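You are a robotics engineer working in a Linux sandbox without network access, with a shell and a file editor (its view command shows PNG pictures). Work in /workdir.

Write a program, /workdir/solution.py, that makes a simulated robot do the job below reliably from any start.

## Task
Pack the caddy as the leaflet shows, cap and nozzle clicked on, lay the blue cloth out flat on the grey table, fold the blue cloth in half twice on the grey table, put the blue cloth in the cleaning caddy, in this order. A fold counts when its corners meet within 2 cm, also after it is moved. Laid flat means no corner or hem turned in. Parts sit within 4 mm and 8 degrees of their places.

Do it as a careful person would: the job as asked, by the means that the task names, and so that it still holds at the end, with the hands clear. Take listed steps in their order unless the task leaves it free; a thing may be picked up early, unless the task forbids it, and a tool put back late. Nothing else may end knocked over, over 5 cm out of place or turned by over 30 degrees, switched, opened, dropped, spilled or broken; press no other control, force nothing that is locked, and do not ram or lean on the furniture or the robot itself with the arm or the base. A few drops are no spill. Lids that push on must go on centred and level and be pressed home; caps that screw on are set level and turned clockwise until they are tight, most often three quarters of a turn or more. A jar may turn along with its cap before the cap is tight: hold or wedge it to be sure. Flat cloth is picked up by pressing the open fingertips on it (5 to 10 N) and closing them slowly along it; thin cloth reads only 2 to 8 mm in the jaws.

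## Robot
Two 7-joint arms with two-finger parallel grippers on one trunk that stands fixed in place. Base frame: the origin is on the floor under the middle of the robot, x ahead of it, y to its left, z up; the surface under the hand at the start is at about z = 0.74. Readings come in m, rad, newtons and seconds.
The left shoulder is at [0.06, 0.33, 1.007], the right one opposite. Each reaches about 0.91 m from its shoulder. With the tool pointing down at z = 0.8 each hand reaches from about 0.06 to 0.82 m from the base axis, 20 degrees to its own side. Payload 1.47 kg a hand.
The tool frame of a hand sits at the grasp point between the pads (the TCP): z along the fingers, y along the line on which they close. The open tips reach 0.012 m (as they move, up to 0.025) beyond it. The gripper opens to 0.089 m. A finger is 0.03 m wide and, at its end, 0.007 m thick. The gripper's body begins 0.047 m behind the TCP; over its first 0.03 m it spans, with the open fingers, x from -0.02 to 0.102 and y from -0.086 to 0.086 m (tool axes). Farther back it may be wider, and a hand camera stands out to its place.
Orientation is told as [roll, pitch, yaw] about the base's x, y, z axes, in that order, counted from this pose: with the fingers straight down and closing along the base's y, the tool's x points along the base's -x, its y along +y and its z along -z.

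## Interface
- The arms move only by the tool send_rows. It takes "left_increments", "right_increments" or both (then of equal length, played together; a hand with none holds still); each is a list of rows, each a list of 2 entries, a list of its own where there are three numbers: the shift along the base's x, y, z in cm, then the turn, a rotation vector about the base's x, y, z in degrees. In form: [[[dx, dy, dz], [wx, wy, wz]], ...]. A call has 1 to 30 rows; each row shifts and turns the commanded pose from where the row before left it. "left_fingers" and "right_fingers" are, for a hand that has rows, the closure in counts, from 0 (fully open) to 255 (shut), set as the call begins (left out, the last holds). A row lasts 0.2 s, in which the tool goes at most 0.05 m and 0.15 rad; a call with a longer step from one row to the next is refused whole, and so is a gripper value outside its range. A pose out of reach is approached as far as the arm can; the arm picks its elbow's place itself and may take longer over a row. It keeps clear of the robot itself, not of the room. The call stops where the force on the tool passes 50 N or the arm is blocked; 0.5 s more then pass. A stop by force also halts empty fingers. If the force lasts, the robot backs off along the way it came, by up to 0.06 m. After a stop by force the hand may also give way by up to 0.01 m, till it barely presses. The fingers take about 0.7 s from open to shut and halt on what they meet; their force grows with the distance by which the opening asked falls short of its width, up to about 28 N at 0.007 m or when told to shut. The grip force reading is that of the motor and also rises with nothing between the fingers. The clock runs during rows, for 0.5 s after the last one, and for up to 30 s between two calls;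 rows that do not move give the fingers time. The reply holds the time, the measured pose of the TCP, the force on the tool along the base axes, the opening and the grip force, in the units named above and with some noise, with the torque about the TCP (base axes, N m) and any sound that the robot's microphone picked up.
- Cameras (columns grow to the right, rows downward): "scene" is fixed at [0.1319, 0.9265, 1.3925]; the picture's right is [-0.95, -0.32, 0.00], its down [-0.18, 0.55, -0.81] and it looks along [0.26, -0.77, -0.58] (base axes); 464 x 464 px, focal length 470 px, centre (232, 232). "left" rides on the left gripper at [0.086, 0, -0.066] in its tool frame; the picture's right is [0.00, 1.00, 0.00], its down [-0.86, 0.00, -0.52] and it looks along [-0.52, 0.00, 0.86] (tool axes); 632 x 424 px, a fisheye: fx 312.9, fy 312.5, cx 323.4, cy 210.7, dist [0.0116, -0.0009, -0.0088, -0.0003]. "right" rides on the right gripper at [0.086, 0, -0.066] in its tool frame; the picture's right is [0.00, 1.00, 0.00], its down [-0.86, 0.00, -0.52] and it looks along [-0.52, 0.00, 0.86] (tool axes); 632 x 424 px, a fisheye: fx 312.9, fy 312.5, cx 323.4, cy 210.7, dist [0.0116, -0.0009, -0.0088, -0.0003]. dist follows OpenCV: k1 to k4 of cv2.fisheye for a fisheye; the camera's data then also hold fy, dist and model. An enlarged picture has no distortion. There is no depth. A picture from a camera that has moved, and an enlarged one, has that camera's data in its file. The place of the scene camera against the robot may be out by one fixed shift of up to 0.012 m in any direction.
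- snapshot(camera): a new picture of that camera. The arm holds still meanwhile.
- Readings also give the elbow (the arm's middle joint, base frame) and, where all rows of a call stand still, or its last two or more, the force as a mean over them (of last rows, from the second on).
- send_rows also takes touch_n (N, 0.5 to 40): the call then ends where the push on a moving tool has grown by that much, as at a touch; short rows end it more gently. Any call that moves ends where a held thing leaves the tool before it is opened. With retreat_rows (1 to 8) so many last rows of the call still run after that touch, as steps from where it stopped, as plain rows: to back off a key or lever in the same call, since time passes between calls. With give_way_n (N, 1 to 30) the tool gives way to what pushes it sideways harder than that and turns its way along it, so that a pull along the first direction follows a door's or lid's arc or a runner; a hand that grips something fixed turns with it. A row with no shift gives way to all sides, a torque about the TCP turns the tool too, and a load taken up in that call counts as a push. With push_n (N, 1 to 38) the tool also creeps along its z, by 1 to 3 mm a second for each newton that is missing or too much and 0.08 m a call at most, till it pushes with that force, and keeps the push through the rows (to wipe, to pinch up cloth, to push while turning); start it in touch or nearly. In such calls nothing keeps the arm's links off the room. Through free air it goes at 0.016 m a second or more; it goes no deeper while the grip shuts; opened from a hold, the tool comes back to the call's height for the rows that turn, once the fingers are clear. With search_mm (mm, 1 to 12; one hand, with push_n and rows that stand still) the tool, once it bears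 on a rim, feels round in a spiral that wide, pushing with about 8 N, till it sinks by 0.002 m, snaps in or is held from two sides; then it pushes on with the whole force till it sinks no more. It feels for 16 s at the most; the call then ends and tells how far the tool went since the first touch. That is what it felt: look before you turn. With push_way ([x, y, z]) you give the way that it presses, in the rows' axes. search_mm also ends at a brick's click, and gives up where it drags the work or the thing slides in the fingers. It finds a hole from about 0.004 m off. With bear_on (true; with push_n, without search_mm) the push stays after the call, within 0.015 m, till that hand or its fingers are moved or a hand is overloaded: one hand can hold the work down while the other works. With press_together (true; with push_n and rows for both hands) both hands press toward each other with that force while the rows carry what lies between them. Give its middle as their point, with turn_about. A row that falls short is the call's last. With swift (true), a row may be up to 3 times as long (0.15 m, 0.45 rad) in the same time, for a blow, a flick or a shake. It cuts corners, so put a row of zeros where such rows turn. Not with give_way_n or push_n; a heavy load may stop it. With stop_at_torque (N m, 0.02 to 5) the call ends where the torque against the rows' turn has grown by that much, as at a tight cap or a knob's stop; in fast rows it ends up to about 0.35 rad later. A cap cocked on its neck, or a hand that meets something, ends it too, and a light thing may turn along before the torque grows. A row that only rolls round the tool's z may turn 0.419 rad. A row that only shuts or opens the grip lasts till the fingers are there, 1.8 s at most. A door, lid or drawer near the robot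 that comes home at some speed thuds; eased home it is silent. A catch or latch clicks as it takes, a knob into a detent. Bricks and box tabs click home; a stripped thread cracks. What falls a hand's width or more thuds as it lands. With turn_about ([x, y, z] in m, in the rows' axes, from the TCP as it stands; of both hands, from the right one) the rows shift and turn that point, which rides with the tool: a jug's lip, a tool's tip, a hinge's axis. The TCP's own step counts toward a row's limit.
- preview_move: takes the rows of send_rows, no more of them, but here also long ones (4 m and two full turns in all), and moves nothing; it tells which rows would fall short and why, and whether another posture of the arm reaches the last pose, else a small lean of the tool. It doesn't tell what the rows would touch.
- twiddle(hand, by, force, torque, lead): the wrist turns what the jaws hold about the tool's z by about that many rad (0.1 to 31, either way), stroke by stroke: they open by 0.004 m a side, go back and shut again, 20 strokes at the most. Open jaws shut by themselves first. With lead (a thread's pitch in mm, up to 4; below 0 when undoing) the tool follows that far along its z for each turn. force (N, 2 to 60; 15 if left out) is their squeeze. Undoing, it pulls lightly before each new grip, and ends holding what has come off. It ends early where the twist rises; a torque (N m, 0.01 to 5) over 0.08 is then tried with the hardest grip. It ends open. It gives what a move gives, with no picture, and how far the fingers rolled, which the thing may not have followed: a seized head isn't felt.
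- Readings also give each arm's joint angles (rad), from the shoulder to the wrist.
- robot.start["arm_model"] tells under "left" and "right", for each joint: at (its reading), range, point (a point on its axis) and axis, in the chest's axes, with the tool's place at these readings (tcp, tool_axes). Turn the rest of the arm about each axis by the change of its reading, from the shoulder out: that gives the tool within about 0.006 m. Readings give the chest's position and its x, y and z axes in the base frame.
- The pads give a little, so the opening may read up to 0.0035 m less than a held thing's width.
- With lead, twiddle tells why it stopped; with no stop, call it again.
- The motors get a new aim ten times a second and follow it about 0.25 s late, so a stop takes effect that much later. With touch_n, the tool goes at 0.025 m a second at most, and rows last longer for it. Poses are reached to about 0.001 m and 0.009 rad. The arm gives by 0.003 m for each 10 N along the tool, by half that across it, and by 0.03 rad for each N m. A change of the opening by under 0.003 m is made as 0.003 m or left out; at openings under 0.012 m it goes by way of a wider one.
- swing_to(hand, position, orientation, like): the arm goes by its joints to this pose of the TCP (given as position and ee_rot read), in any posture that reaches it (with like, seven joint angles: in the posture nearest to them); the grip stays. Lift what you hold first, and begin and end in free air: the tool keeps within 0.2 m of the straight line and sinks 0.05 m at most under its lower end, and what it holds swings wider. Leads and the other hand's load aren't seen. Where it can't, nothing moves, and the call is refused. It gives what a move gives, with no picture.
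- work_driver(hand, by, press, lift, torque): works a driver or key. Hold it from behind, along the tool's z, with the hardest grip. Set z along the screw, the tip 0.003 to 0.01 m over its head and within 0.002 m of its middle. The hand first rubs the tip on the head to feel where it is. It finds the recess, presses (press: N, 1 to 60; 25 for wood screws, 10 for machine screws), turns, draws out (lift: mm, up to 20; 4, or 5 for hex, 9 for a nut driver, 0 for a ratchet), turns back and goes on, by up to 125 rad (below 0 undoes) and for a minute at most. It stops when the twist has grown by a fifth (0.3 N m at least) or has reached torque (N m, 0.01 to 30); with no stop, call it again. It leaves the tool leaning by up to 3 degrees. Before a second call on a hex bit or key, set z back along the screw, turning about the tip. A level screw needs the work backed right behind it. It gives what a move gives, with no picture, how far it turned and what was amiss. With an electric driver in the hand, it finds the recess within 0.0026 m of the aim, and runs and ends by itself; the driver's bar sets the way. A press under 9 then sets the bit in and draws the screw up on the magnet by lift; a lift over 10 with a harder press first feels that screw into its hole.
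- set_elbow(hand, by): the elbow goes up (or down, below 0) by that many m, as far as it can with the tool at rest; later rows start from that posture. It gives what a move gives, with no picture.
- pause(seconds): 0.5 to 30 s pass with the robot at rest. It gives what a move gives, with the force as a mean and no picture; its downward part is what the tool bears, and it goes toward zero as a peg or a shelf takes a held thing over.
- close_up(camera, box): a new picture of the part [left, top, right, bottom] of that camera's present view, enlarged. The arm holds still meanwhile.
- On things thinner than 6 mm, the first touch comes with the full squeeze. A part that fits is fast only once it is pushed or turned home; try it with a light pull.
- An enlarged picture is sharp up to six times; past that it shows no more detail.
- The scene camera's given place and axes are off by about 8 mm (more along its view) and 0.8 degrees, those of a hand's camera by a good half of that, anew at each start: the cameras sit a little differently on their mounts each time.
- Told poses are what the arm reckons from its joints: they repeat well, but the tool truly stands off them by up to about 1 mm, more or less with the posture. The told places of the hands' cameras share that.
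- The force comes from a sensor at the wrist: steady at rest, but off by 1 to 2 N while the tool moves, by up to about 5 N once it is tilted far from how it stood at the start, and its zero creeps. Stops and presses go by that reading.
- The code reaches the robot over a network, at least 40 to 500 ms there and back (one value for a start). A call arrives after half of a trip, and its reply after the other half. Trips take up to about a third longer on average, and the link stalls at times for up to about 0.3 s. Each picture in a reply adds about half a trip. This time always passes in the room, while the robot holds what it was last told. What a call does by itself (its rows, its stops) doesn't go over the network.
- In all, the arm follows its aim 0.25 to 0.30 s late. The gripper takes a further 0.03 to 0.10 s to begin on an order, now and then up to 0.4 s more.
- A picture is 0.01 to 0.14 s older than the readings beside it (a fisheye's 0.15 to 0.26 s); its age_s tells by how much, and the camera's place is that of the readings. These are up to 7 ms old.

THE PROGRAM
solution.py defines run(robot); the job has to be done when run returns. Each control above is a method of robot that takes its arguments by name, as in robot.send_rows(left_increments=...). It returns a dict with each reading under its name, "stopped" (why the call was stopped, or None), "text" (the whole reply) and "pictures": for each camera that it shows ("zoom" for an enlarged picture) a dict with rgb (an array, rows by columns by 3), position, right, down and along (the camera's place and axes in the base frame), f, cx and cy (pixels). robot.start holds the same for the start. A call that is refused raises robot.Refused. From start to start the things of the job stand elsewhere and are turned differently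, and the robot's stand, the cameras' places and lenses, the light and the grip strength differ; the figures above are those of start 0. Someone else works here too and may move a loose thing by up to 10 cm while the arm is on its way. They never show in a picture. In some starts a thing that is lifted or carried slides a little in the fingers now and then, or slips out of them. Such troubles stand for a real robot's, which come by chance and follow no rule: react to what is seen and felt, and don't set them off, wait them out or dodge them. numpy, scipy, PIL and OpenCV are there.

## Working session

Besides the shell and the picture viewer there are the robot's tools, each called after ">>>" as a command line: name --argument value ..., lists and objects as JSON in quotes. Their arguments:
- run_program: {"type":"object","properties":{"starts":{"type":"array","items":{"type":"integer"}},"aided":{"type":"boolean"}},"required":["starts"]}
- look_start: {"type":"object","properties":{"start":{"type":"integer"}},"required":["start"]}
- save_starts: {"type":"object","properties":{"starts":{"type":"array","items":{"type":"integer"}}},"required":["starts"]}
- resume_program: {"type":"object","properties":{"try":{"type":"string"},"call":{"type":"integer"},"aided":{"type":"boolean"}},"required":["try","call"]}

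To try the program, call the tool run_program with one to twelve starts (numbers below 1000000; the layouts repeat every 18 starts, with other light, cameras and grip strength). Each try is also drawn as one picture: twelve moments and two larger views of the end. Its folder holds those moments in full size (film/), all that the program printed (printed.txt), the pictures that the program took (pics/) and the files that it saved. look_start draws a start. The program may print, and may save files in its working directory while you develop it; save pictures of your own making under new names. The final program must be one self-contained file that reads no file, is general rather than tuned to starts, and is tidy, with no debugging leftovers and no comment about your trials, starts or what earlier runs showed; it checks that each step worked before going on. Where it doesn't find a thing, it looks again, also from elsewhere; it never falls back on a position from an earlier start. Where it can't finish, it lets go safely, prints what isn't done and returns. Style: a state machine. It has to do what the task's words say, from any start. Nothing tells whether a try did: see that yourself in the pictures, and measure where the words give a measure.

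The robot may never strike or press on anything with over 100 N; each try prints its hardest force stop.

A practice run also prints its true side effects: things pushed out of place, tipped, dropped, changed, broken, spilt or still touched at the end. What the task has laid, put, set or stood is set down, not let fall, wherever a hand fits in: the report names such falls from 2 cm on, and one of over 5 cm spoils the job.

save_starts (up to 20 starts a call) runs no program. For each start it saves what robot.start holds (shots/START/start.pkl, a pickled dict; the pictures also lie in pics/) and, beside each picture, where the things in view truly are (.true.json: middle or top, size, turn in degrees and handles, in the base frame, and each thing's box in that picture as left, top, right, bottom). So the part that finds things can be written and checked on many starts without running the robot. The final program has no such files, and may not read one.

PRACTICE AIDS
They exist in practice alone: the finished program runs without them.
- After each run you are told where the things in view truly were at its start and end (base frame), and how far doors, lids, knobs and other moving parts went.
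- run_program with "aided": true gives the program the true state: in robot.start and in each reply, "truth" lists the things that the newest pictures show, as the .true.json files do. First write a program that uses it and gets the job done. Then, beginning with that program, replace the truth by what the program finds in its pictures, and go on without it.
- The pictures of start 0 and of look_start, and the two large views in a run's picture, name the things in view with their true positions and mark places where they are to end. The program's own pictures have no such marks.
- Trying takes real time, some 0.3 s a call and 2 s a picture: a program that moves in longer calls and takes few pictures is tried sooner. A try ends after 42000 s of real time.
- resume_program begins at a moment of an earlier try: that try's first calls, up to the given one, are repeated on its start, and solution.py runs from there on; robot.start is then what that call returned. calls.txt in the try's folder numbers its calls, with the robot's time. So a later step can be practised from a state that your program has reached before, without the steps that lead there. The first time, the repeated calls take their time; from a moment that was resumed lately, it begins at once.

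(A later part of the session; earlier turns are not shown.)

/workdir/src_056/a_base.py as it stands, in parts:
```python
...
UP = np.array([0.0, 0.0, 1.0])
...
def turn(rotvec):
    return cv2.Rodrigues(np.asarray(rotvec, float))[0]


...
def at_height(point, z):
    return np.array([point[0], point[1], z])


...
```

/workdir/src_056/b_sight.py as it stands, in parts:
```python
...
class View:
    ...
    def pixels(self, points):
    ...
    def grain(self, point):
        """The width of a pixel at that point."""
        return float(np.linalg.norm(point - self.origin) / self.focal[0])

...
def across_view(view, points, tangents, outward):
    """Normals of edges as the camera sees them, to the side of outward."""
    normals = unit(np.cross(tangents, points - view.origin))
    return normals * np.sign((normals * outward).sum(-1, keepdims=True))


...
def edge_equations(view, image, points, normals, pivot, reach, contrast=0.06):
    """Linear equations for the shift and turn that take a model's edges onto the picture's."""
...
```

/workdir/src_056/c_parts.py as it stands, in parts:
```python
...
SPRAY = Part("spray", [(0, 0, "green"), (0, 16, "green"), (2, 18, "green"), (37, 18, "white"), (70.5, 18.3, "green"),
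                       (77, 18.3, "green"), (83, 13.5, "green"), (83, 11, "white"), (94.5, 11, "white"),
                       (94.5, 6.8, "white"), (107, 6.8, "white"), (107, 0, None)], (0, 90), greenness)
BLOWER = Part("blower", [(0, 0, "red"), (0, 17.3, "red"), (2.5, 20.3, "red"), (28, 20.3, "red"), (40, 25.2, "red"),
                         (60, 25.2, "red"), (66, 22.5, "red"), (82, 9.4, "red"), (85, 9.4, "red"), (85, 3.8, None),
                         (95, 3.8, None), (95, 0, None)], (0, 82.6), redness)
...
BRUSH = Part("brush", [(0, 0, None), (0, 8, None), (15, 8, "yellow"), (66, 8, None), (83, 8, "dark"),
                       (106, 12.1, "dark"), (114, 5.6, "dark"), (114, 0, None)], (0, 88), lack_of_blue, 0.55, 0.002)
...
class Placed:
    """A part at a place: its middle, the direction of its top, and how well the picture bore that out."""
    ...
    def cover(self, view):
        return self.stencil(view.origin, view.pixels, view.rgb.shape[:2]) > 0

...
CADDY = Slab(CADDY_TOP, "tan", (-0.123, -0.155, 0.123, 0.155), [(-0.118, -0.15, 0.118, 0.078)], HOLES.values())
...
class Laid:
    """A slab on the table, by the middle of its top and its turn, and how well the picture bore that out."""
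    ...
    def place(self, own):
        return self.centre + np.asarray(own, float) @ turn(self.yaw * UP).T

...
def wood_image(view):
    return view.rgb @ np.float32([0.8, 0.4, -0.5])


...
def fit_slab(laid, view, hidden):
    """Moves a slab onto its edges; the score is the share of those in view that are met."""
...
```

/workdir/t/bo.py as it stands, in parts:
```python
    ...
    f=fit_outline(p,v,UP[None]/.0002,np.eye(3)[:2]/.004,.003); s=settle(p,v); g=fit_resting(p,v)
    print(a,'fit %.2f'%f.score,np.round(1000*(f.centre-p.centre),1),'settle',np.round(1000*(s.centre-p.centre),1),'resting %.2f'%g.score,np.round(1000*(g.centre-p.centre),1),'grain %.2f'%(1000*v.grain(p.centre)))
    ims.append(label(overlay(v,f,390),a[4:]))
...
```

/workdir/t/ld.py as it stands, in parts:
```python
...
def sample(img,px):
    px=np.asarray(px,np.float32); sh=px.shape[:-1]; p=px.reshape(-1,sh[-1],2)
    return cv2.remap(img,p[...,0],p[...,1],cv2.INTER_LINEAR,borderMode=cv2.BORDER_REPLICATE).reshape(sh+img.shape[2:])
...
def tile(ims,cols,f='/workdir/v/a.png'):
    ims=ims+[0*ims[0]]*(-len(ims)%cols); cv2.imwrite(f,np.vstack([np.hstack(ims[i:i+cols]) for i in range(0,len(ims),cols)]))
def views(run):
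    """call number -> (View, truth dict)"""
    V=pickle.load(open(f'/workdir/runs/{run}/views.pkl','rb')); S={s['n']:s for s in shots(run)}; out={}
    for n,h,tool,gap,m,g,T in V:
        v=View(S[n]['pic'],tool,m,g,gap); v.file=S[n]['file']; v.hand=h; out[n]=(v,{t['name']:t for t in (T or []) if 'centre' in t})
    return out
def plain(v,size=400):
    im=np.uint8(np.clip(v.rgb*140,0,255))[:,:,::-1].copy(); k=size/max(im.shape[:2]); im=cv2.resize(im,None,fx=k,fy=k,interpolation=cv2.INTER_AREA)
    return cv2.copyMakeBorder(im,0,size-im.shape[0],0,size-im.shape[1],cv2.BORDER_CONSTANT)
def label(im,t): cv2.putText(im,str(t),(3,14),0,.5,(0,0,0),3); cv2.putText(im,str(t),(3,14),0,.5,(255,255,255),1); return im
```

View /workdir/runs/056_start131/film.png

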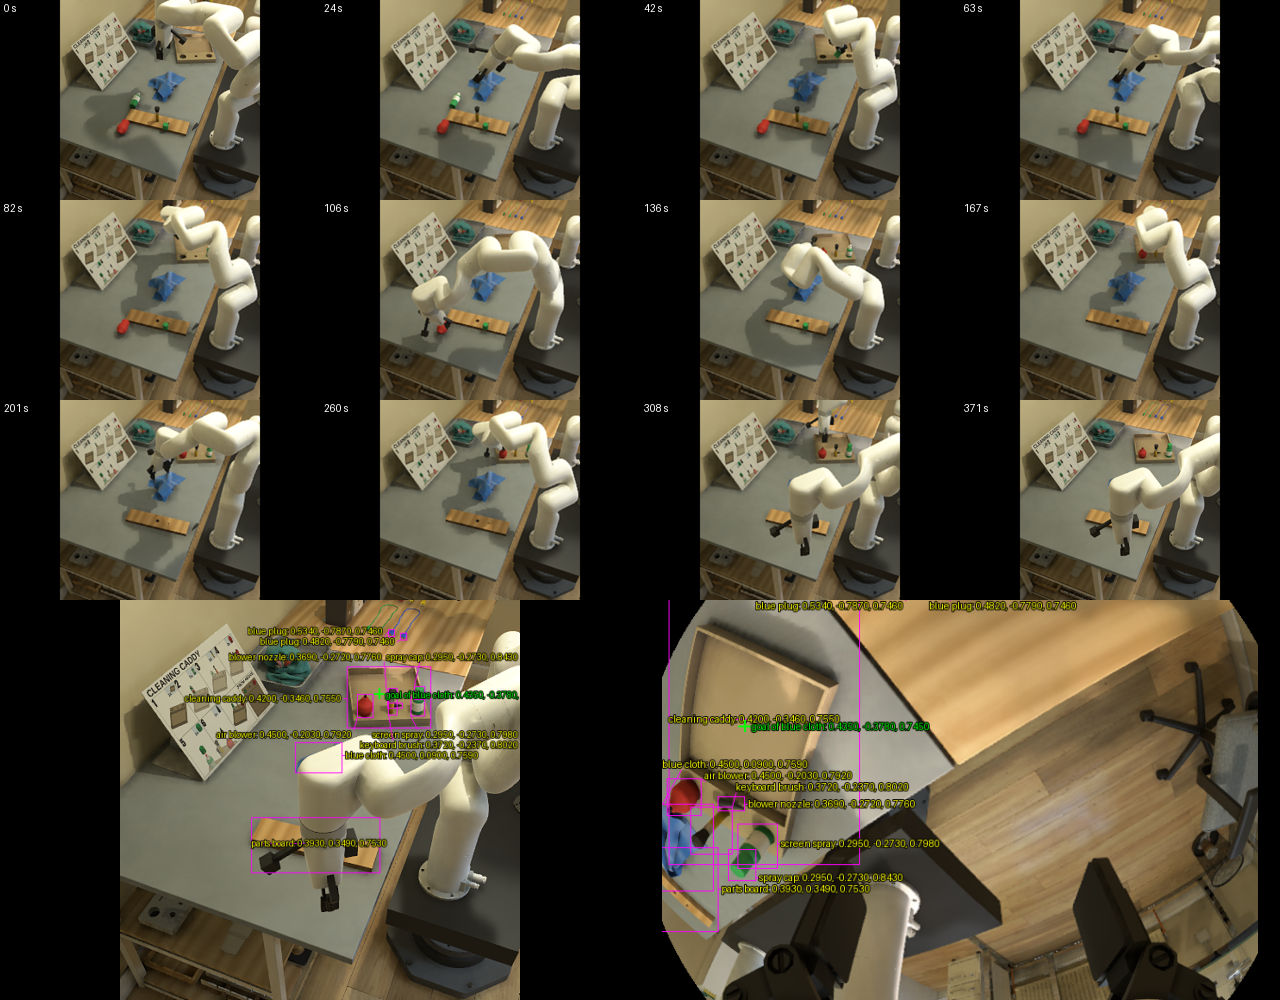

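>>> run_program --starts '[123,131]' --aided true

```text
start 123: the program ran to its end; ended at 277 s after 101 calls; force stops 0; side effects: cc blower is still touched; picture: runs/057_start123/film.png
truly, at the start (base frame, m): cleaning caddy middle [0.44, -0.427, 0.755], turned -82.0 degrees; screen spray middle [0.369, 0.281, 0.811], turned -76.0 degrees; keyboard brush middle [0.488, 0.251, 0.802], turned -96.0 degrees; air blower middle [0.643, 0.229, 0.805], turned 50.0 degrees; spray cap middle [0.438, 0.325, 0.754], turned 174.0 degrees; blower nozzle middle [0.42, 0.223, 0.764], turned -133.0 degrees; blue cloth middle [0.462, 0.008, 0.76], its own corners [[0.506, 0.095, 0.741], [0.416, 0.042, 0.741], [0.382, -0.106, 0.741], [0.585, 0.013, 0.744]], 27% lying open; grey table top [0.595, -0.085, 0.74], turned 90.0 degrees; cleaning caddy top [0.404, -0.432, 0.745], turned -82.0 degrees; parts board middle [0.488, 0.251, 0.753], turned -96.0 degrees
truly, at the end (base frame, m): cleaning caddy middle [0.44, -0.413, 0.755], turned -82.0 degrees; screen spray middle [0.547, -0.312, 0.798], turned -136.0 degrees; keyboard brush middle [0.556, -0.397, 0.802], turned 159.0 degrees; air blower middle [0.544, -0.522, 0.884], turned 33.0 degrees; spray cap middle [0.438, 0.325, 0.754], turned 174.0 degrees; blower nozzle middle [0.419, 0.225, 0.764], turned 176.0 degrees; blue cloth middle [0.462, 0.008, 0.76], its own corners [[0.506, 0.095, 0.741], [0.416, 0.042, 0.741], [0.382, -0.106, 0.741], [0.585, 0.013, 0.744]], 27% lying open; grey table top [0.595, -0.085, 0.74], turned 90.0 degrees; cleaning caddy top [0.404, -0.417, 0.745], turned -82.0 degrees; teal t-shirt middle [0.813, -0.485, 0.776], its own corners (two of the hem, then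 the upper outer ends) [[0.734, -0.49, 0.745], [0.806, -0.482, 0.745], [0.863, -0.584, 0.745], [0.758, -0.409, 0.745]], the middle of its top edge [0.897, -0.508, 0.749], 20% lying open; returns basket middle [0.81, -0.495, 0.76], turned -90.0 degrees; blue plug middle [0.482, -0.879, 0.746], turned 0.0 degrees; blue plug middle [0.534, -0.887, 0.746], turned 0.0 degrees
truly, parts that move: cardboard file low outer wall turns from 90 (shut) to 0 (open) degrees: 0 at the start, 0 to 0 on the way, 0 at the end
GIVEUP could not see where the blower goes
2 packed 0 done t=277 open 0.27 top 72 C [[506, 95, 1], [416, 42, 1], [382, -106,

start 131: the program ran to its end; ended at 313 s after 135 calls; force stops 0; side effects: none; picture: runs/057_start131/film.png
truly, at the start (base frame, m): cleaning caddy middle [0.417, -0.348, 0.755], turned 25.0 degrees; screen spray middle [0.561, 0.254, 0.758], turned -175.0 degrees; keyboard brush middle [0.393, 0.349, 0.802], turned -86.0 degrees; air blower middle [0.533, 0.464, 0.766], turned -2.0 degrees; spray cap middle [0.336, 0.379, 0.773], turned 66.0 degrees; blower nozzle middle [0.205, 0.307, 0.746], turned -29.0 degrees; blue cloth middle [0.45, 0.09, 0.759], its own corners [[0.491, 0.197, 0.741], [0.421, 0.1, 0.741], [0.368, -0.042, 0.741], [0.555, 0.11, 0.742]], 26% lying open; grey table top [0.595, 0.015, 0.74], turned 90.0 degrees; cleaning caddy top [0.432, -0.381, 0.745], turned 25.0 degrees; parts board middle [0.393, 0.349, 0.753], turned -86.0 degrees
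truly, at the end (base frame, m): cleaning caddy middle [0.419, -0.347, 0.755], turned 24.0 degrees; screen spray middle [0.293, -0.275, 0.798], turned 103.0 degrees; keyboard brush middle [0.371, -0.24, 0.802], turned -111.0 degrees; air blower middle [0.448, -0.205, 0.792], turned 131.0 degrees; spray cap middle [0.293, -0.275, 0.843], turned 33.0 degrees; blower nozzle middle [0.449, -0.203, 0.854], turned -155.0 degrees; blue cloth middle [0.45, 0.09, 0.759], its own corners [[0.491, 0.197, 0.741], [0.421, 0.1, 0.741], [0.368, -0.042, 0.741], [0.555, 0.11, 0.742]], 26% lying open; grey table top [0.595, 0.015, 0.74], turned 90.0 degrees; cleaning caddy top [0.433, -0.38, 0.745], turned 24.0 degrees; parts board middle [0.393, 0.349, 0.753], turned -86.0 degrees; teal t-shirt middle [0.813, -0.385, 0.776], its own corners (two of the hem, then the upper outer ends) [[0.734, -0.39, 0.745], [0.806, -0.382, 0.745], [0.862, -0.484, 0.745], [0.758, -0.309, 0.745]], the middle of its top edge [0.897, -0.408, 0.749], 20% lying open
truly, parts that move: cardboard file low outer wall turns from 90 (shut) to 0 (open) degrees: 0 at the start, 0 to 0 on the way, 0 at the end; cardboard file low wall top turns from 90 (shut) to 0 (open) degrees: -0 at the start, -0 to -0 on the way, -0 at the end; cardboard file low inner wall turns from 90 (shut) to 0 (open) degrees: -0 at the start, -0 to -0 on the way, -0 at the end
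5 packed 0 done t=313 open 0.26 top 65 C [[491, 197, 1], [421, 100, 1], [368, -42,
```

```bash
cd /workdir && cut -c1-220 runs/057_start123/log.txt | grep -v "^      parts" | head -120
```

```text
#0 t=0.0 real=0 LOOK_ROUND  | l [0.4444 0.1291 1.0254] gap 88.7
      calib left [-2.1 -6.3 10.8] [-0.25 -0.07  0.13] met 0.79 [118.7236 118.6666 100.3656]
      calib right [1.1 2.5 0.8] [-0.2  -0.06  0.22] met 0.81 [144.6207 144.2931 121.8966]
      slab tan True [ 0.4383 -0.4303  0.7688] 278 0.93
      slab wood True [0.4903 0.2521 0.758 ] 84 0.84
#10 t=9.6 real=19 NEXT_PART  | l [0.3797 0.3289 1.0586] gap 88.7
#10 t=9.6 real=19 REACH_FOR_PART spray | l [0.3797 0.3289 1.0586] gap 88.7
      plan right g0/66 0.55: az44 ln0 c0.19 o56 > az345 ln0 c0.00 o56 FINAL
      see spray s0.67 [0.3716 0.2797 0.8115] t0.0 ERR[ 2.6 -1.3  0.5] T0
      plan right g0/66 0.33: az44 ln0 c0.17 o56 > az345 ln0 c0.00 o56 FINAL
#13 t=25.2 real=31 GRASP_PART spray | r [0.37   0.2808 0.9029] gap 88.7
#16 t=31.3 real=36 CARRY_PART spray | r [0.3716 0.2794 0.8387] gap 35.7
#17 t=37.4 real=46 AIM_PART spray | r [ 0.5425 -0.3287  0.9342] gap 35.7
      held nominal spray s1.00 [ 0.5426 -0.3286  0.907 ] t0.4 ERR[ 0.6 -0.6  1. ] T1 | fit spray s0.56 [ 0.5428 -0.3287  0.9066] t0.3 ERR[ 0.8 -0.7  0.6] T1 d_tool [0.2 0.  0.4] dang 0.1
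      seat True caddy s0.77 hole ERR[-1.9 -1.6  0. ]
#18 t=37.4 real=47 SEAT_PART spray | r [ 0.5425 -0.3287  0.9342] gap 35.7
   #20 send_rows STOP stopped in row 4 (right hand): the force on the tool changed by as much as was asked; the commanded pose now l
      down 23.3 F [ 0.   0.1 -1.3]
   #21 send_rows TEXT the right tool went since the first touch: [0.0031, 0.005, -0.0004]
      press 8 {'search_mm': 5} z 0.8261 F [-4.   0.7  7.9] gap 35.7 False [0.546, -0.322, 0.799]
#23 t=63.4 real=85 CHECK_SEAT spray | r [ 0.5466 -0.3239  0.8981] gap 56.4
      seated True spray s0.86 [ 0.5451 -0.323   0.7963] t0.1 ERR[-0.9 -1.  -1.7] T0 off [ 0.9  0.9 -2.2]
#25 t=64.4 real=86 NOTE_PACKED spray | r [ 0.5466 -0.3239  0.898 ] gap 88.4
#25 t=64.4 real=86 NEXT_PART spray | r [ 0.5466 -0.3239  0.898 ] gap 88.4
#25 t=64.4 real=86 FIND_PART brush | r [ 0.5466 -0.3239  0.898 ] gap 88.4
      slab wood True [0.4911 0.251  0.758 ] 264 0.88
#27 t=69.2 real=93 REACH_FOR_PART brush | r [ 0.5466 -0.3237  0.898 ] gap 88.4
      plan right g72/60 2.38: az104 ln72 c1.25 o25 > az75 ln72 c0.25 o36 FINAL
      see brush s0.85 [0.4888 0.2468 0.802 ] t0.1 ERR[ 0.8 -4.2  0. ] T0
      plan right g65/58 1.46: az119 ln64 c1.02 o25 > az75 ln65 c0.24 o36 FINAL
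#30 t=83.1 real=105 GRASP_PART brush | r [0.5132 0.1714 0.8314] gap 88.4
#33 t=89.3 real=110 CARRY_PART brush | r [0.4936 0.237  0.8084] gap 17.3
      seat True caddy s0.56 hole ERR[-0.4 -2.6 -0. ]
#36 t=99.1 real=126 AIM_PART brush | r [ 0.5371 -0.4754  0.8801] gap 17.3
      held nominal brush s1.00 [ 0.5399 -0.4648  0.8737] t0.2 ERR[-2.1 -3.8  0.7] T0 | fit brush s0.46 [ 0.5401 -0.464   0.8743] t0.0 ERR[-1.9 -3.   1.3] T0 d_tool [0.9 0.  0.6] dang 0.2
#37 t=99.1 real=127 SEAT_PART brush | r [ 0.5371 -0.4754  0.8801] gap 17.3
   #39 send_rows STOP stopped in row 3 (right hand): the force on the tool changed by as much as was asked; the commanded pose now l
      down 25.5 F [-0.7  0.1 -0.8]
   #40 send_rows TEXT the right tool went since the first touch: [0.0028, 0.0056, -0.0001]
      press 8 {'search_mm': 5} z 0.8094 F [-5.1  0.8  8.7] gap 17.3 False [0.561, -0.4, 0.802]
      press 5 {} z 0.8094 F [-4.   0.8  4.4] gap 17.3 False [0.561, -0.4, 0.802]
#43 t=125.4 real=165 CHECK_SEAT brush | r [ 0.5413 -0.4724  0.8442] gap 36.0
      seated False brush s0.81 [ 0.5583 -0.4046  0.8047] t0.4 ERR[-2.7 -5.6  2.7] T0 off [2.8 3.6 2.7]
#45 t=126.6 real=167 REACH_FOR_PART brush | r [ 0.5414 -0.4724  0.8441] gap 88.7
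      plan right g38/54 0.33: az105 ln38 c0.14 o36 > az104 ln38 c0.13 o36 FINAL
      see brush s1.00 [ 0.56   -0.4004  0.802 ] t0.0 ERR[-1.  -1.4  0. ] T0
      seated False brush s1.00 [ 0.56   -0.4004  0.802 ] t0.0 ERR[-1.  -1.4  0. ] T0 off [4.5 7.7 0. ]
      plan right g38/54 0.30: az120 ln38 c0.13 o36 > az120 ln38 c0.13 o36 FINAL
#47 t=129.7 real=172 GRASP_PART brush | r [ 0.5711 -0.4497  0.8626] gap 88.7
#50 t=135.9 real=176 CARRY_PART brush | r [ 0.5648 -0.4092  0.8098] gap 16.7
#51 t=138.1 real=179 AIM_PART brush | r [ 0.5809 -0.4513  0.9049] gap 16.7
      held nominal brush s1.00 [ 0.5759 -0.4427  0.8971] t0.2 ERR[-0.1 -0.7  0.1] T0 | fit brush s0.00 [ 0.5759 -0.4427  0.8971] t0.2 ERR[-0.1 -0.7  0.1] T0 d_tool [0. 0. 0.] dang 0.0
      seat False caddy s0.56 hole ERR[-4.4 -8.6 -0. ]
#52 t=138.1 real=180 FIND_SEAT brush | r [ 0.5809 -0.4513  0.9049] gap 16.7
      slab tan True [ 0.4413 -0.4184  0.7689] 278 0.85
#54 t=144.1 real=190 REPLAN_CARRY brush | r [ 0.3989 -0.4245  1.0983] gap 16.7
#54 t=144.1 real=191 CARRY_PART brush | r [ 0.3989 -0.4245  1.0983] gap 16.7
#55 t=148.8 real=197 AIM_PART brush | r [ 0.533  -0.4447  0.9057] gap 16.7
      held nominal brush s1.00 [ 0.5381 -0.436   0.898 ] t0.3 ERR[-0.9 -1.  -0. ] T1 | fit brush s0.00 [ 0.5381 -0.436   0.898 ] t0.3 ERR[-0.9 -1.  -0. ] T1 d_tool [0. 0. 0.] dang 0.0
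      seat False caddy s0.85 hole ERR[-1.8 -2.1 -0.1]
#56 t=148.8 real=198 FIND_SEAT brush | r [ 0.533  -0.4447  0.9057] gap 16.7
      slab tan True [ 0.441  -0.4184  0.7689] 278 0.85
#58 t=152.3 real=204 REPLAN_CARRY brush | r [ 0.4013 -0.4186  1.0985] gap 16.7
#58 t=152.3 real=205 CARRY_PART brush | r [ 0.4013 -0.4186  1.0985] gap 16.7
#59 t=156.9 real=211 AIM_PART brush | r [ 0.5326 -0.4456  0.9058] gap 16.7
      held nominal brush s1.00 [ 0.5376 -0.437   0.898 ] t0.2 ERR[-1.4 -1.  -0. ] T0 | fit brush s0.00 [ 0.5376 -0.437   0.898 ] t0.2 ERR[-1.4 -1.  -0. ] T0 d_tool [0. 0. 0.] dang 0.0
      seat True caddy s0.63 hole ERR[-0.8 -1.1 -0.1]
#60 t=156.9 real=212 SEAT_PART brush | r [ 0.5326 -0.4456  0.9058] gap 16.7
   #62 send_rows STOP stopped in row 4 (right hand): the force on the tool changed by as much as was asked; the commanded pose now l
      down 23.1 F [-0.7  0.2 -0.9]
   #63 send_rows TEXT the right tool went since the first touch: [-0.0052, 0.0031, 0.0001]
      press 8 {'search_mm': 5} z 0.8097 F [-0.9 -3.9  7.2] gap 16.7 False [0.556, -0.397, 0.802]
#65 t=181.9 real=252 CHECK_SEAT brush | r [ 0.5268 -0.4357  0.8658] gap 36.0
      seated True brush s0.97 [ 0.555  -0.3973  0.802 ] t0.1 ERR[-1.  -0.3 -0. ] T0 off [-0.5  0.6 -0. ]
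#67 t=183.4 real=254 NOTE_PACKED brush | r [ 0.5269 -0.4357  0.8657] gap 88.7
#67 t=183.4 real=254 NEXT_PART brush | r [ 0.5269 -0.4357  0.8657] gap 88.7
#67 t=183.4 real=254 FIND_PART blower | r [ 0.5269 -0.4357  0.8657] gap 88.7
      slab wood True [0.491  0.2514 0.758 ] 84 0.86
#69 t=188.2 real=259 REACH_FOR_PART blower | r [ 0.5269 -0.4357  0.8657] gap 88.7
      plan right g40/50 0.65: az75 ln40 c0.14 o70 > az75 ln40 c0.14 o70 FINAL
      see blower s0.85 [0.6417 0.2289 0.8005] t1.4 ERR[-0.3 -0.1 -4.5] T0
      plan right g40/50 0.48: az75 ln41 c0.15 o70 > az59 ln40 c0.14 o70 FINAL
#72 t=199.9 real=271 GRASP_PART blower | r [0.6343 0.185  0.8458] gap 88.7
#75 t=205.8 real=277 CARRY_PART blower | r [0.6403 0.2236 0.8104] gap 42.8
#76 t=212.1 real=286 AIM_PART blower | r [ 0.5431 -0.5235  0.8958] gap 42.5
      held nominal blower s1.00 [ 0.5457 -0.5191  0.8857] t0.5 ERR[-1.3 -1.1 -4.3] T2 | fit blower s0.28 [ 0.5461 -0.5185  0.8857] t0.6 ERR[-0.9 -0.5 -4.3] T2 d_tool [ 0.5 -0.   0.4] dang 0.0
      seat False caddy s0.67 hole ERR[-1.7 -1.4 -0. ]
#77 t=212.1 real=287 FIND_SEAT blower | r [ 0.5431 -0.5235  0.8958] gap 42.5
      slab tan False
#79 t=215.7 real=297 REPLAN_CARRY blower | r [ 0.3994 -0.4138  1.0979] gap 42.5
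#79 t=215.7 real=298 CARRY_PART blower | r [ 0.3994 -0.4138  1.0979] gap 42.5
#80 t=223.1 real=307 AIM_PART blower | r [ 0.5434 -0.5224  0.896 ] gap 42.5
      held nominal blower s1.00 [ 0.5461 -0.5179  0.8859] t0.4 ERR[-0.9 -0.9 -3.1] T5 | fit blower s0.31 [ 0.5465 -0.517   0.8858] t0.4 ERR[-0.5 -0.  -3.2] T5 d_tool [0.7 0.  0.7] dang 0.0
      seat False caddy s0.67 hole ERR[-1.7 -1.4 -0. ]
#81 t=223.1 real=308 FIND_SEAT blower | r [ 0.5434 -0.5224  0.896 ] gap 42.5
      slab tan False
#83 t=226.7 real=317 REPLAN_CARRY blower | r [ 0.3989 -0.4144  1.0988] gap 42.5
#83 t=226.7 real=318 CARRY_PART blower | r [ 0.3989 -0.4144  1.0988] gap 42.5
#84 t=234.0 real=328 AIM_PART blower | r [ 0.5433 -0.5227  0.8964] gap 42.5
      held nominal blower s1.00 [ 0.5459 -0.5182  0.8863] t0.2 ERR[-1.1 -1.2 -2.7] T5 | fit blower s0.33 [ 0.5464 -0.5173  0.8861] t0.2 ERR[-0.6 -0.3 -2.9] T5 d_tool [0.6 0.  0.8] dang 0.0
      seat False caddy s0.67 hole ERR[-1.7 -1.4 -0. ]
#85 t=234.0 real=328 FIND_SEAT blower | r [ 0.5433 -0.5227  0.8964] gap 42.5
      slab tan False
#87 t=237.6 real=337 REPLAN_CARRY blower | r [ 0.399  -0.4129  1.0995] gap 42.5
#87 t=237.6 real=338 CARRY_PART blower | r [ 0.399  -0.4129  1.0995] gap 42.5
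#88 t=244.9 real=347 AIM_PART blower | r [ 0.5436 -0.5231  0.8964] gap 42.5
      held nominal blower s1.00 [ 0.5462 -0.5186  0.8863] t0.2 ERR[ 0.2  0.4 -0.7] T5 | fit blower s0.23 [ 0.5462 -0.5186  0.8851] t0.1 ERR[ 0.2  0.4 -1.9] T5 d_tool [-0.8  0.   1. ] dang 0.1
      seat False caddy s0.67 hole ERR[-1.7 -1.4 -0. ]
#89 t=244.9 real=348 FIND_SEAT blower | r [ 0.5436 -0.5231  0.8964] gap 42.5
      slab tan False
#91 t=248.5 real=357 REPLAN_CARRY blower | r [ 0.3984 -0.4145  1.0993] gap 42.5
#91 t=248.5 real=358 CARRY_PART blower | r [ 0.3984 -0.4145  1.0993] gap 42.5
#92 t=255.7 real=367 AIM_PART blower | r [ 0.5439 -0.5221  0.8962] gap 42.5
      held nominal blower s1.00 [ 0.5465 -0.5176  0.8861] t0.3 ERR[-0.5  0.4 -0.9] T5 | fit blower s0.21 [ 0.5465 -0.5176  0.8849] t0.2 ERR[-0.5  0.4 -2.1] T5 d_tool [-0.8  0.   1. ] dang 0.1
      seat False caddy s0.67 hole ERR[-1.7 -1.4 -0. ]
#93 t=255.7 real=368 FIND_SEAT blower | r [ 0.5439 -0.5221  0.8962] gap 42.5
      slab tan False
#95 t=259.3 real=378 REPLAN_CARRY blower | r [ 0.3986 -0.4144  1.0987] gap 42.5
#95 t=259.3 real=378 CARRY_PART blower | r [ 0.3986 -0.4144  1.0987] gap 42.5
#96 t=266.6 real=388 AIM_PART blower | r [ 0.5434 -0.5222  0.8963] gap 42.5
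```

```bash
cd /workdir && awk '/nozzle \|/{f=1} f' runs/057_start131/log.txt | grep -v "^      parts" | cut -c1-220 | awk '/FIND_PART nozzle/{f=1} f' | head -80; cat t/vs.py
```

```text
#78 t=177.6 real=207 FIND_PART nozzle | l [ 0.3265 -0.2394  0.9118] gap 88.5
      slab wood True [0.3912 0.35   0.758 ] 95 0.91
#80 t=184.0 real=213 REACH_FOR_PART nozzle | l [0.3004 0.4699 1.0584] gap 88.5
      plan NO PLAN
      see None
#83 t=189.6 real=224 FIND_PART nozzle | l [0.4913 0.1395 0.8897] gap 88.5
      slab wood True [0.3922 0.3496 0.758 ] 274 1.00
#85 t=197.0 real=230 REACH_FOR_PART nozzle | l [0.5406 0.1998 1.0586] gap 88.5
      plan NO PLAN
      see None
#88 t=201.0 real=238 FIND_PART nozzle | l [0.464  0.1473 0.8889] gap 88.5
      slab wood True [0.392  0.3494 0.758 ] 274 1.00
      slab tan True [ 0.4171 -0.3463  0.769 ] 25 0.72
#92 t=210.7 real=248 REACH_FOR_PART nozzle | l [ 0.3004 -0.      1.059 ] gap 88.5
      plan left g-45/13 2.83: az255 ln55 c2.06 o23 > az60 ln-44 c0.16 o34 FINAL
      see nozzle s0.81 [0.2053 0.3073 0.746 ] t100.0 ERR[ 0.3  0.3 -0. ] T100
      plan left g-45/13 2.50: az250 ln55 c1.96 o23 > az60 ln-44 c0.16 o34 FINAL
#94 t=218.7 real=257 GRASP_PART nozzle | l [0.2191 0.3583 0.8044] gap 88.5
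#97 t=224.9 real=261 CARRY_PART nozzle | l [0.2069 0.3094 0.7691] gap 14.7
      seat True caddy s0.84 base blower s0.96 [ 0.4464 -0.2058  0.791 ] t0.3 ERR[ 0.4 -1.8 -1. ] T0
#101 t=235.7 real=280 AIM_PART nozzle | l [ 0.4806 -0.1458  0.9266] gap 14.7
      held nominal nozzle s1.00 [ 0.469  -0.1659  0.9281] t0.3 ERR[-0.   1.1  0.1] T2 | fit nozzle s0.26 [ 0.469  -0.1659  0.9281] t0.3 ERR[-0.   1.1  0.1] T2 d_tool [-0.1 -0.  -0.1] dang 0.0
#102 t=235.7 real=282 SEAT_PART nozzle | l [ 0.4806 -0.1458  0.9266] gap 14.7
   #104 send_rows STOP stopped in row 3 (left hand): the force on the tool changed by as much as was asked; the commanded pose now li
      down 12.1 F [ 0.4 -0.1  0.5]
      press 37 {} z 0.8510 F [-6.2  1.2 28. ] gap 14.7 False [0.442, -0.22, 0.852]
      press 2 {} z 0.8520 F [-2.2 -2.3  9.3] gap 14.7 False [0.441, -0.217, 0.853]
   #107 send_rows TEXT the left tool went since the first touch: [-0.0054, -0.0008, 0.0027]
      press 36 {'search_mm': 5} z 0.8548 F [ 4.  -0.4  8.1] gap 14.7 False [0.436, -0.218, 0.856]
      press 37 {} z 0.8505 F [ 0.1  4.1 34.1] gap 14.7 False [0.438, -0.221, 0.852]
      press 2 {} z 0.8524 F [ 3.2 -0.8 12.8] gap 14.7 False [0.436, -0.219, 0.853]
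#111 t=266.3 real=349 CHECK_SEAT nozzle | l [ 0.4687 -0.15    0.8964] gap 34.8
#113 t=267.9 real=351 NOTE_PACKED nozzle | l [ 0.4685 -0.1504  0.8964] gap 88.5
#113 t=267.9 real=351 PRESS_HOME nozzle | l [ 0.4685 -0.1504  0.8964] gap 88.5
      press 18 {} z 0.8599 F [-0.2  0.5  8.3] gap 14.7 False [0.448, -0.204, 0.858]
      press 2 {} z 0.8600 F [0.9 0.3 3. ] gap 14.7 False [0.447, -0.204, 0.858]
   #130 send_rows STOP stopped in row 9 (right hand): the force on the tool changed by as much as was asked; the commanded pose now l
      down 8.8 F [0.5 0.  0.8]
      press 37 {} z 0.9008 F [ 1.3  1.  34.3] gap 0.0 False [0.452, -0.202, 0.855]
   #132 send_rows TEXT heard: snap
      press 2 {} z 0.9006 F [ 0.7  0.7 10.3] gap 0.0 True [0.449, -0.203, 0.854]
#133 t=311.3 real=394 CHECK_SEAT nozzle | r [ 0.4411 -0.2093  0.9334] gap 0.0
#135 t=312.9 real=396 NOTE_PACKED nozzle | r [ 0.4414 -0.2093  0.9335] gap 88.8
#135 t=312.9 real=396 NEXT_PART nozzle | r [ 0.4414 -0.2093  0.9335] gap 88.8
exec(open('/workdir/t/ld.py').read())
# vs.py cols size run:n,n ...
cols,size=int(sys.argv[1]),int(sys.argv[2]); ims=[]
for a in sys.argv[3:]:
    run,ns=a.split(':'); V=views(run); keys=sorted(V)
    for n in ns.split(','):
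        n=int(n); n=keys[n] if n<0 else n
        if n not in V: print('no',n,keys); continue
        v,T=V[n]; im=plain(v,size); k=size/max(v.size)
        for i,c in enumerate(T.get('blue cloth',{}).get('own_corners',[])):
            q=v.pixels(c)*k; cv2.circle(im,(int(q[0]),int(q[1])),2,(0,0,255),-1); cv2.putText(im,str(i),(int(q[0])+3,int(q[1])-3),0,.4,(0,255,255))
        ims.append(label(im,run[4:].replace('start','')+':%d'%n))
tile(ims,cols)
```

```bash
cd /workdir && cat t/ld.py && cat > t/u1.py <<'EOF'
exec(open('/workdir/t/ld.py').read())
run='057_start123'; V=views(run); print(sorted(V))
def trueslab(T,slab=CADDY):
    t=T['cleaning caddy']; return Laid(CADDY,at_height(t['centre'],.769),np.radians(t['yaw']))
ims=[]
for n in (18,35,52,56,60,77,79,81):
    if n not in V: print('no',n); continue
    v,T=V[n]; laid=trueslab(T); hidden=np.zeros(v.rgb.shape[:2],bool)
    for nm,p in (('screen spray',SPRAY),('keyboard brush',BRUSH),('air blower',BLOWER)):
        if nm in T and T[nm]['tilt']<20: hidden|=cv2.dilate(np.uint8(Placed(p,np.array(T[nm]['centre']),UP).cover(v)),np.ones((5,5)))>0
    f=fit_slab(laid,v,hidden)
    image=wood_image(v); slab=CADDY; reach=max(.001,2*v.grain(f.centre))
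    shown=v.sample(hidden|v.fingers,f.place(slab.edge_points))<.5
    pts,out=f.place(slab.edge_points[shown]),slab.edge_outward[shown]@turn(f.yaw*UP).T
    nr=across_view(v,pts,np.cross(UP,out),out)
    rows,misses,trust=edge_equations(v,image,pts,nr,f.centre,reach,.03)
    print(n,'score %.2f'%f.score,shown.sum(),'grain %.2f'%(1000*v.grain(f.centre)),(1000*(f.centre-laid.centre)).round(1),'trust %.2f'%trust.mean())
    im=plain(v,632); k=632/max(v.size)
    for q,m,t in zip(v.pixels(pts)*k,misses,trust):
        cv2.circle(im,(int(q[0]),int(q[1])),2,(0,255,0) if t>.5 and abs(m)<2*reach/5 else (0,255,255) if t>.5 else (0,0,255),-1)
    ims.append(label(im,'%d %.2f'%(n,f.score)))
tile(ims[2:],3)
EOF
python3 t/u1.py
```

```text
import sys,glob,json,pickle,os,time
for _f in sorted(glob.glob('/workdir/src/[a-f]_*.py')):
    if 'old' not in _f: exec(compile(open(_f).read(),_f,'exec'))
np.set_printoptions(precision=4,suppress=True,linewidth=200)
def shots(run):
    calls=[]; last=None
    for c in pickle.load(open(f'/workdir/runs/{run}/calls.pkl','rb')):
        if 'left_position' in c[3]: last=c[3]
        if c[1] in('snapshot','close_up'): calls.append((c[0],c[1],c[2],{**(last or {}),**c[3]}))
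    files=[f for f in sorted(glob.glob(f'/workdir/runs/{run}/pics/*.png'),key=lambda f:int(os.path.basename(f).split('_')[0])) if not os.path.basename(f).startswith('000_')]
    out=[]
    for c,f in zip(calls,files):
        d=json.load(open(f[:-4]+'.json')); d['rgb']=cv2.imread(f)[:,:,::-1].copy(); h=c[2]['camera']; r=c[3]
        pose=None if h=='scene' else (np.array(r[h+'_position']),Rotation.from_euler('xyz',r[h+'_ee_rot']).as_matrix()@TOOL_DOWN)
        out.append(dict(pic=d,hand=h,pose=pose,file=f,reading=r,n=c[0],args=c[2]))
    return out
def sample(img,px):
    px=np.asarray(px,np.float32); sh=px.shape[:-1]; p=px.reshape(-1,sh[-1],2)
    return cv2.remap(img,p[...,0],p[...,1],cv2.INTER_LINEAR,borderMode=cv2.BORDER_REPLICATE).reshape(sh+img.shape[2:])
CAM=np.array([.0864,0,-.066])
def corrected(s,m):
    v=View(s['pic']); R=s['pose'][1]; v.origin=v.origin+R@m[:3]; v.axes=v.axes@turn(R@m[3:6]).T
    if len(m)>6: v.focal=v.focal*(1+m[6])
    return v

def calibrated(run,cache={}):
    S=shots(run); out={}
    for h in HANDS:
        own=[s for s in S if s['hand']==h]; grey=table_grey(View(own[0]['pic']))
        m0=rough_mount(View(own[0]['pic'],own[0]['pose'],grey=grey)); m,met=fine_mount([s['pic'] for s in own[3:5]],own[3]['pose'],m0,grey); out[h]=(m0,m,met,grey)
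        for s in own: s['view']=View(s['pic'],s['pose'],m,grey)
    return S,out
NAMES=['screen spray','air blower','spray cap','blower nozzle','keyboard brush']
def partviews(S):
    out={n:[] for n in NAMES}; k=-1
    for s in S[10:]:
        if s['hand']=='right': k+=1
        else: out[NAMES[k]].append(s)
    return out
def load20(st):
    f=f'/workdir/t/c{st}.pkl'; S=shots(f'020_start{st}')
    if not os.path.exists(f): pickle.dump(calibrated(f'020_start{st}')[1],open(f,'wb'))
    o=pickle.load(open(f,'rb'))
    for s in S: s['view']=View(s['pic'],s['pose'],o[s['hand']][1],o[s['hand']][3])
    return S,pickle.load(open(f'/workdir/runs/020_start{st}/T.pkl','rb'))
PN=dict(zip(NAMES,(SPRAY,BLOWER,CAP,NOZZLE,BRUSH)))
def overlay(v,p,size=500,margin=25):
    im=np.uint8(np.clip(v.rgb*140,0,255))[:,:,::-1].copy(); P,N=p.outline(v); off,fall=edge_offsets(v,p.part.edge_image(v,p.cover(v)),P,N,.0015)
    px=v.pixels(P); a=v.pixels(p.rings()).reshape(-1,2); lo,hi=a.min(0)-margin,a.max(0)+margin; w=(hi-lo).max(); lo=(lo+hi)/2-w/2; k=size/w
    im=cv2.warpAffine(im,np.float32([[k,0,-lo[0]*k],[0,k,-lo[1]*k]]),(size,size))
    for q,o,f in zip(px,off,fall): cv2.circle(im,tuple(np.int32((q-lo)*k+.5)),1,(255,255,255) if abs(o)<.0003 and f>.05 else (255,0,255) if f>.05 else (255,128,0),-1)
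    return im
def tile(ims,cols,f='/workdir/v/a.png'):
    ims=ims+[0*ims[0]]*(-len(ims)%cols); cv2.imwrite(f,np.vstack([np.hstack(ims[i:i+cols]) for i in range(0,len(ims),cols)]))
def views(run):
    """call number -> (View, truth dict)"""
    V=pickle.load(open(f'/workdir/runs/{run}/views.pkl','rb')); S={s['n']:s for s in shots(run)}; out={}
    for n,h,tool,gap,m,g,T in V:
        v=View(S[n]['pic'],tool,m,g,gap); v.file=S[n]['file']; v.hand=h; out[n]=(v,{t['name']:t for t in (T or []) if 'centre' in t})
    return out
def plain(v,size=400):
    im=np.uint8(np.clip(v.rgb*140,0,255))[:,:,::-1].copy(); k=size/max(im.shape[:2]); im=cv2.resize(im,None,fx=k,fy=k,interpolation=cv2.INTER_AREA)
    return cv2.copyMakeBorder(im,0,size-im.shape[0],0,size-im.shape[1],cv2.BORDER_CONSTANT)
def label(im,t): cv2.putText(im,str(t),(3,14),0,.5,(0,0,0),3); cv2.putText(im,str(t),(3,14),0,.5,(255,255,255),1); return im
[9, 10, 13, 18, 25, 27, 30, 35, 37, 45, 47, 52, 54, 56, 58, 60, 67, 69, 72, 77, 79, 81, 83, 85, 87, 89, 91, 93, 95, 97, 99, 101]
18 score 0.77 198 grain 0.98 [-0.4 -3.1  0. ] trust 0.95
35 score 0.51 76 grain 0.35 [-0.5 -1.7 -0. ] trust 0.91
52 score 0.65 94 grain 0.66 [ 0.5  0.6 -0. ] trust 0.95
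56 score 0.56 109 grain 0.63 [-1.3 -0.7 -0. ] trust 0.75
60 score 0.56 110 grain 0.64 [-1.  -0.7 -0. ] trust 0.75
77 score 0.52 66 grain 0.66 [-0.3 -0.5 -0. ] trust 0.85
79 score 0.89 137 grain 1.37 [-2.  -2.  -0.1] trust 1.00
81 score 0.53 66 grain 0.65 [-0.9 -0.4 -0. ] trust 0.83
```

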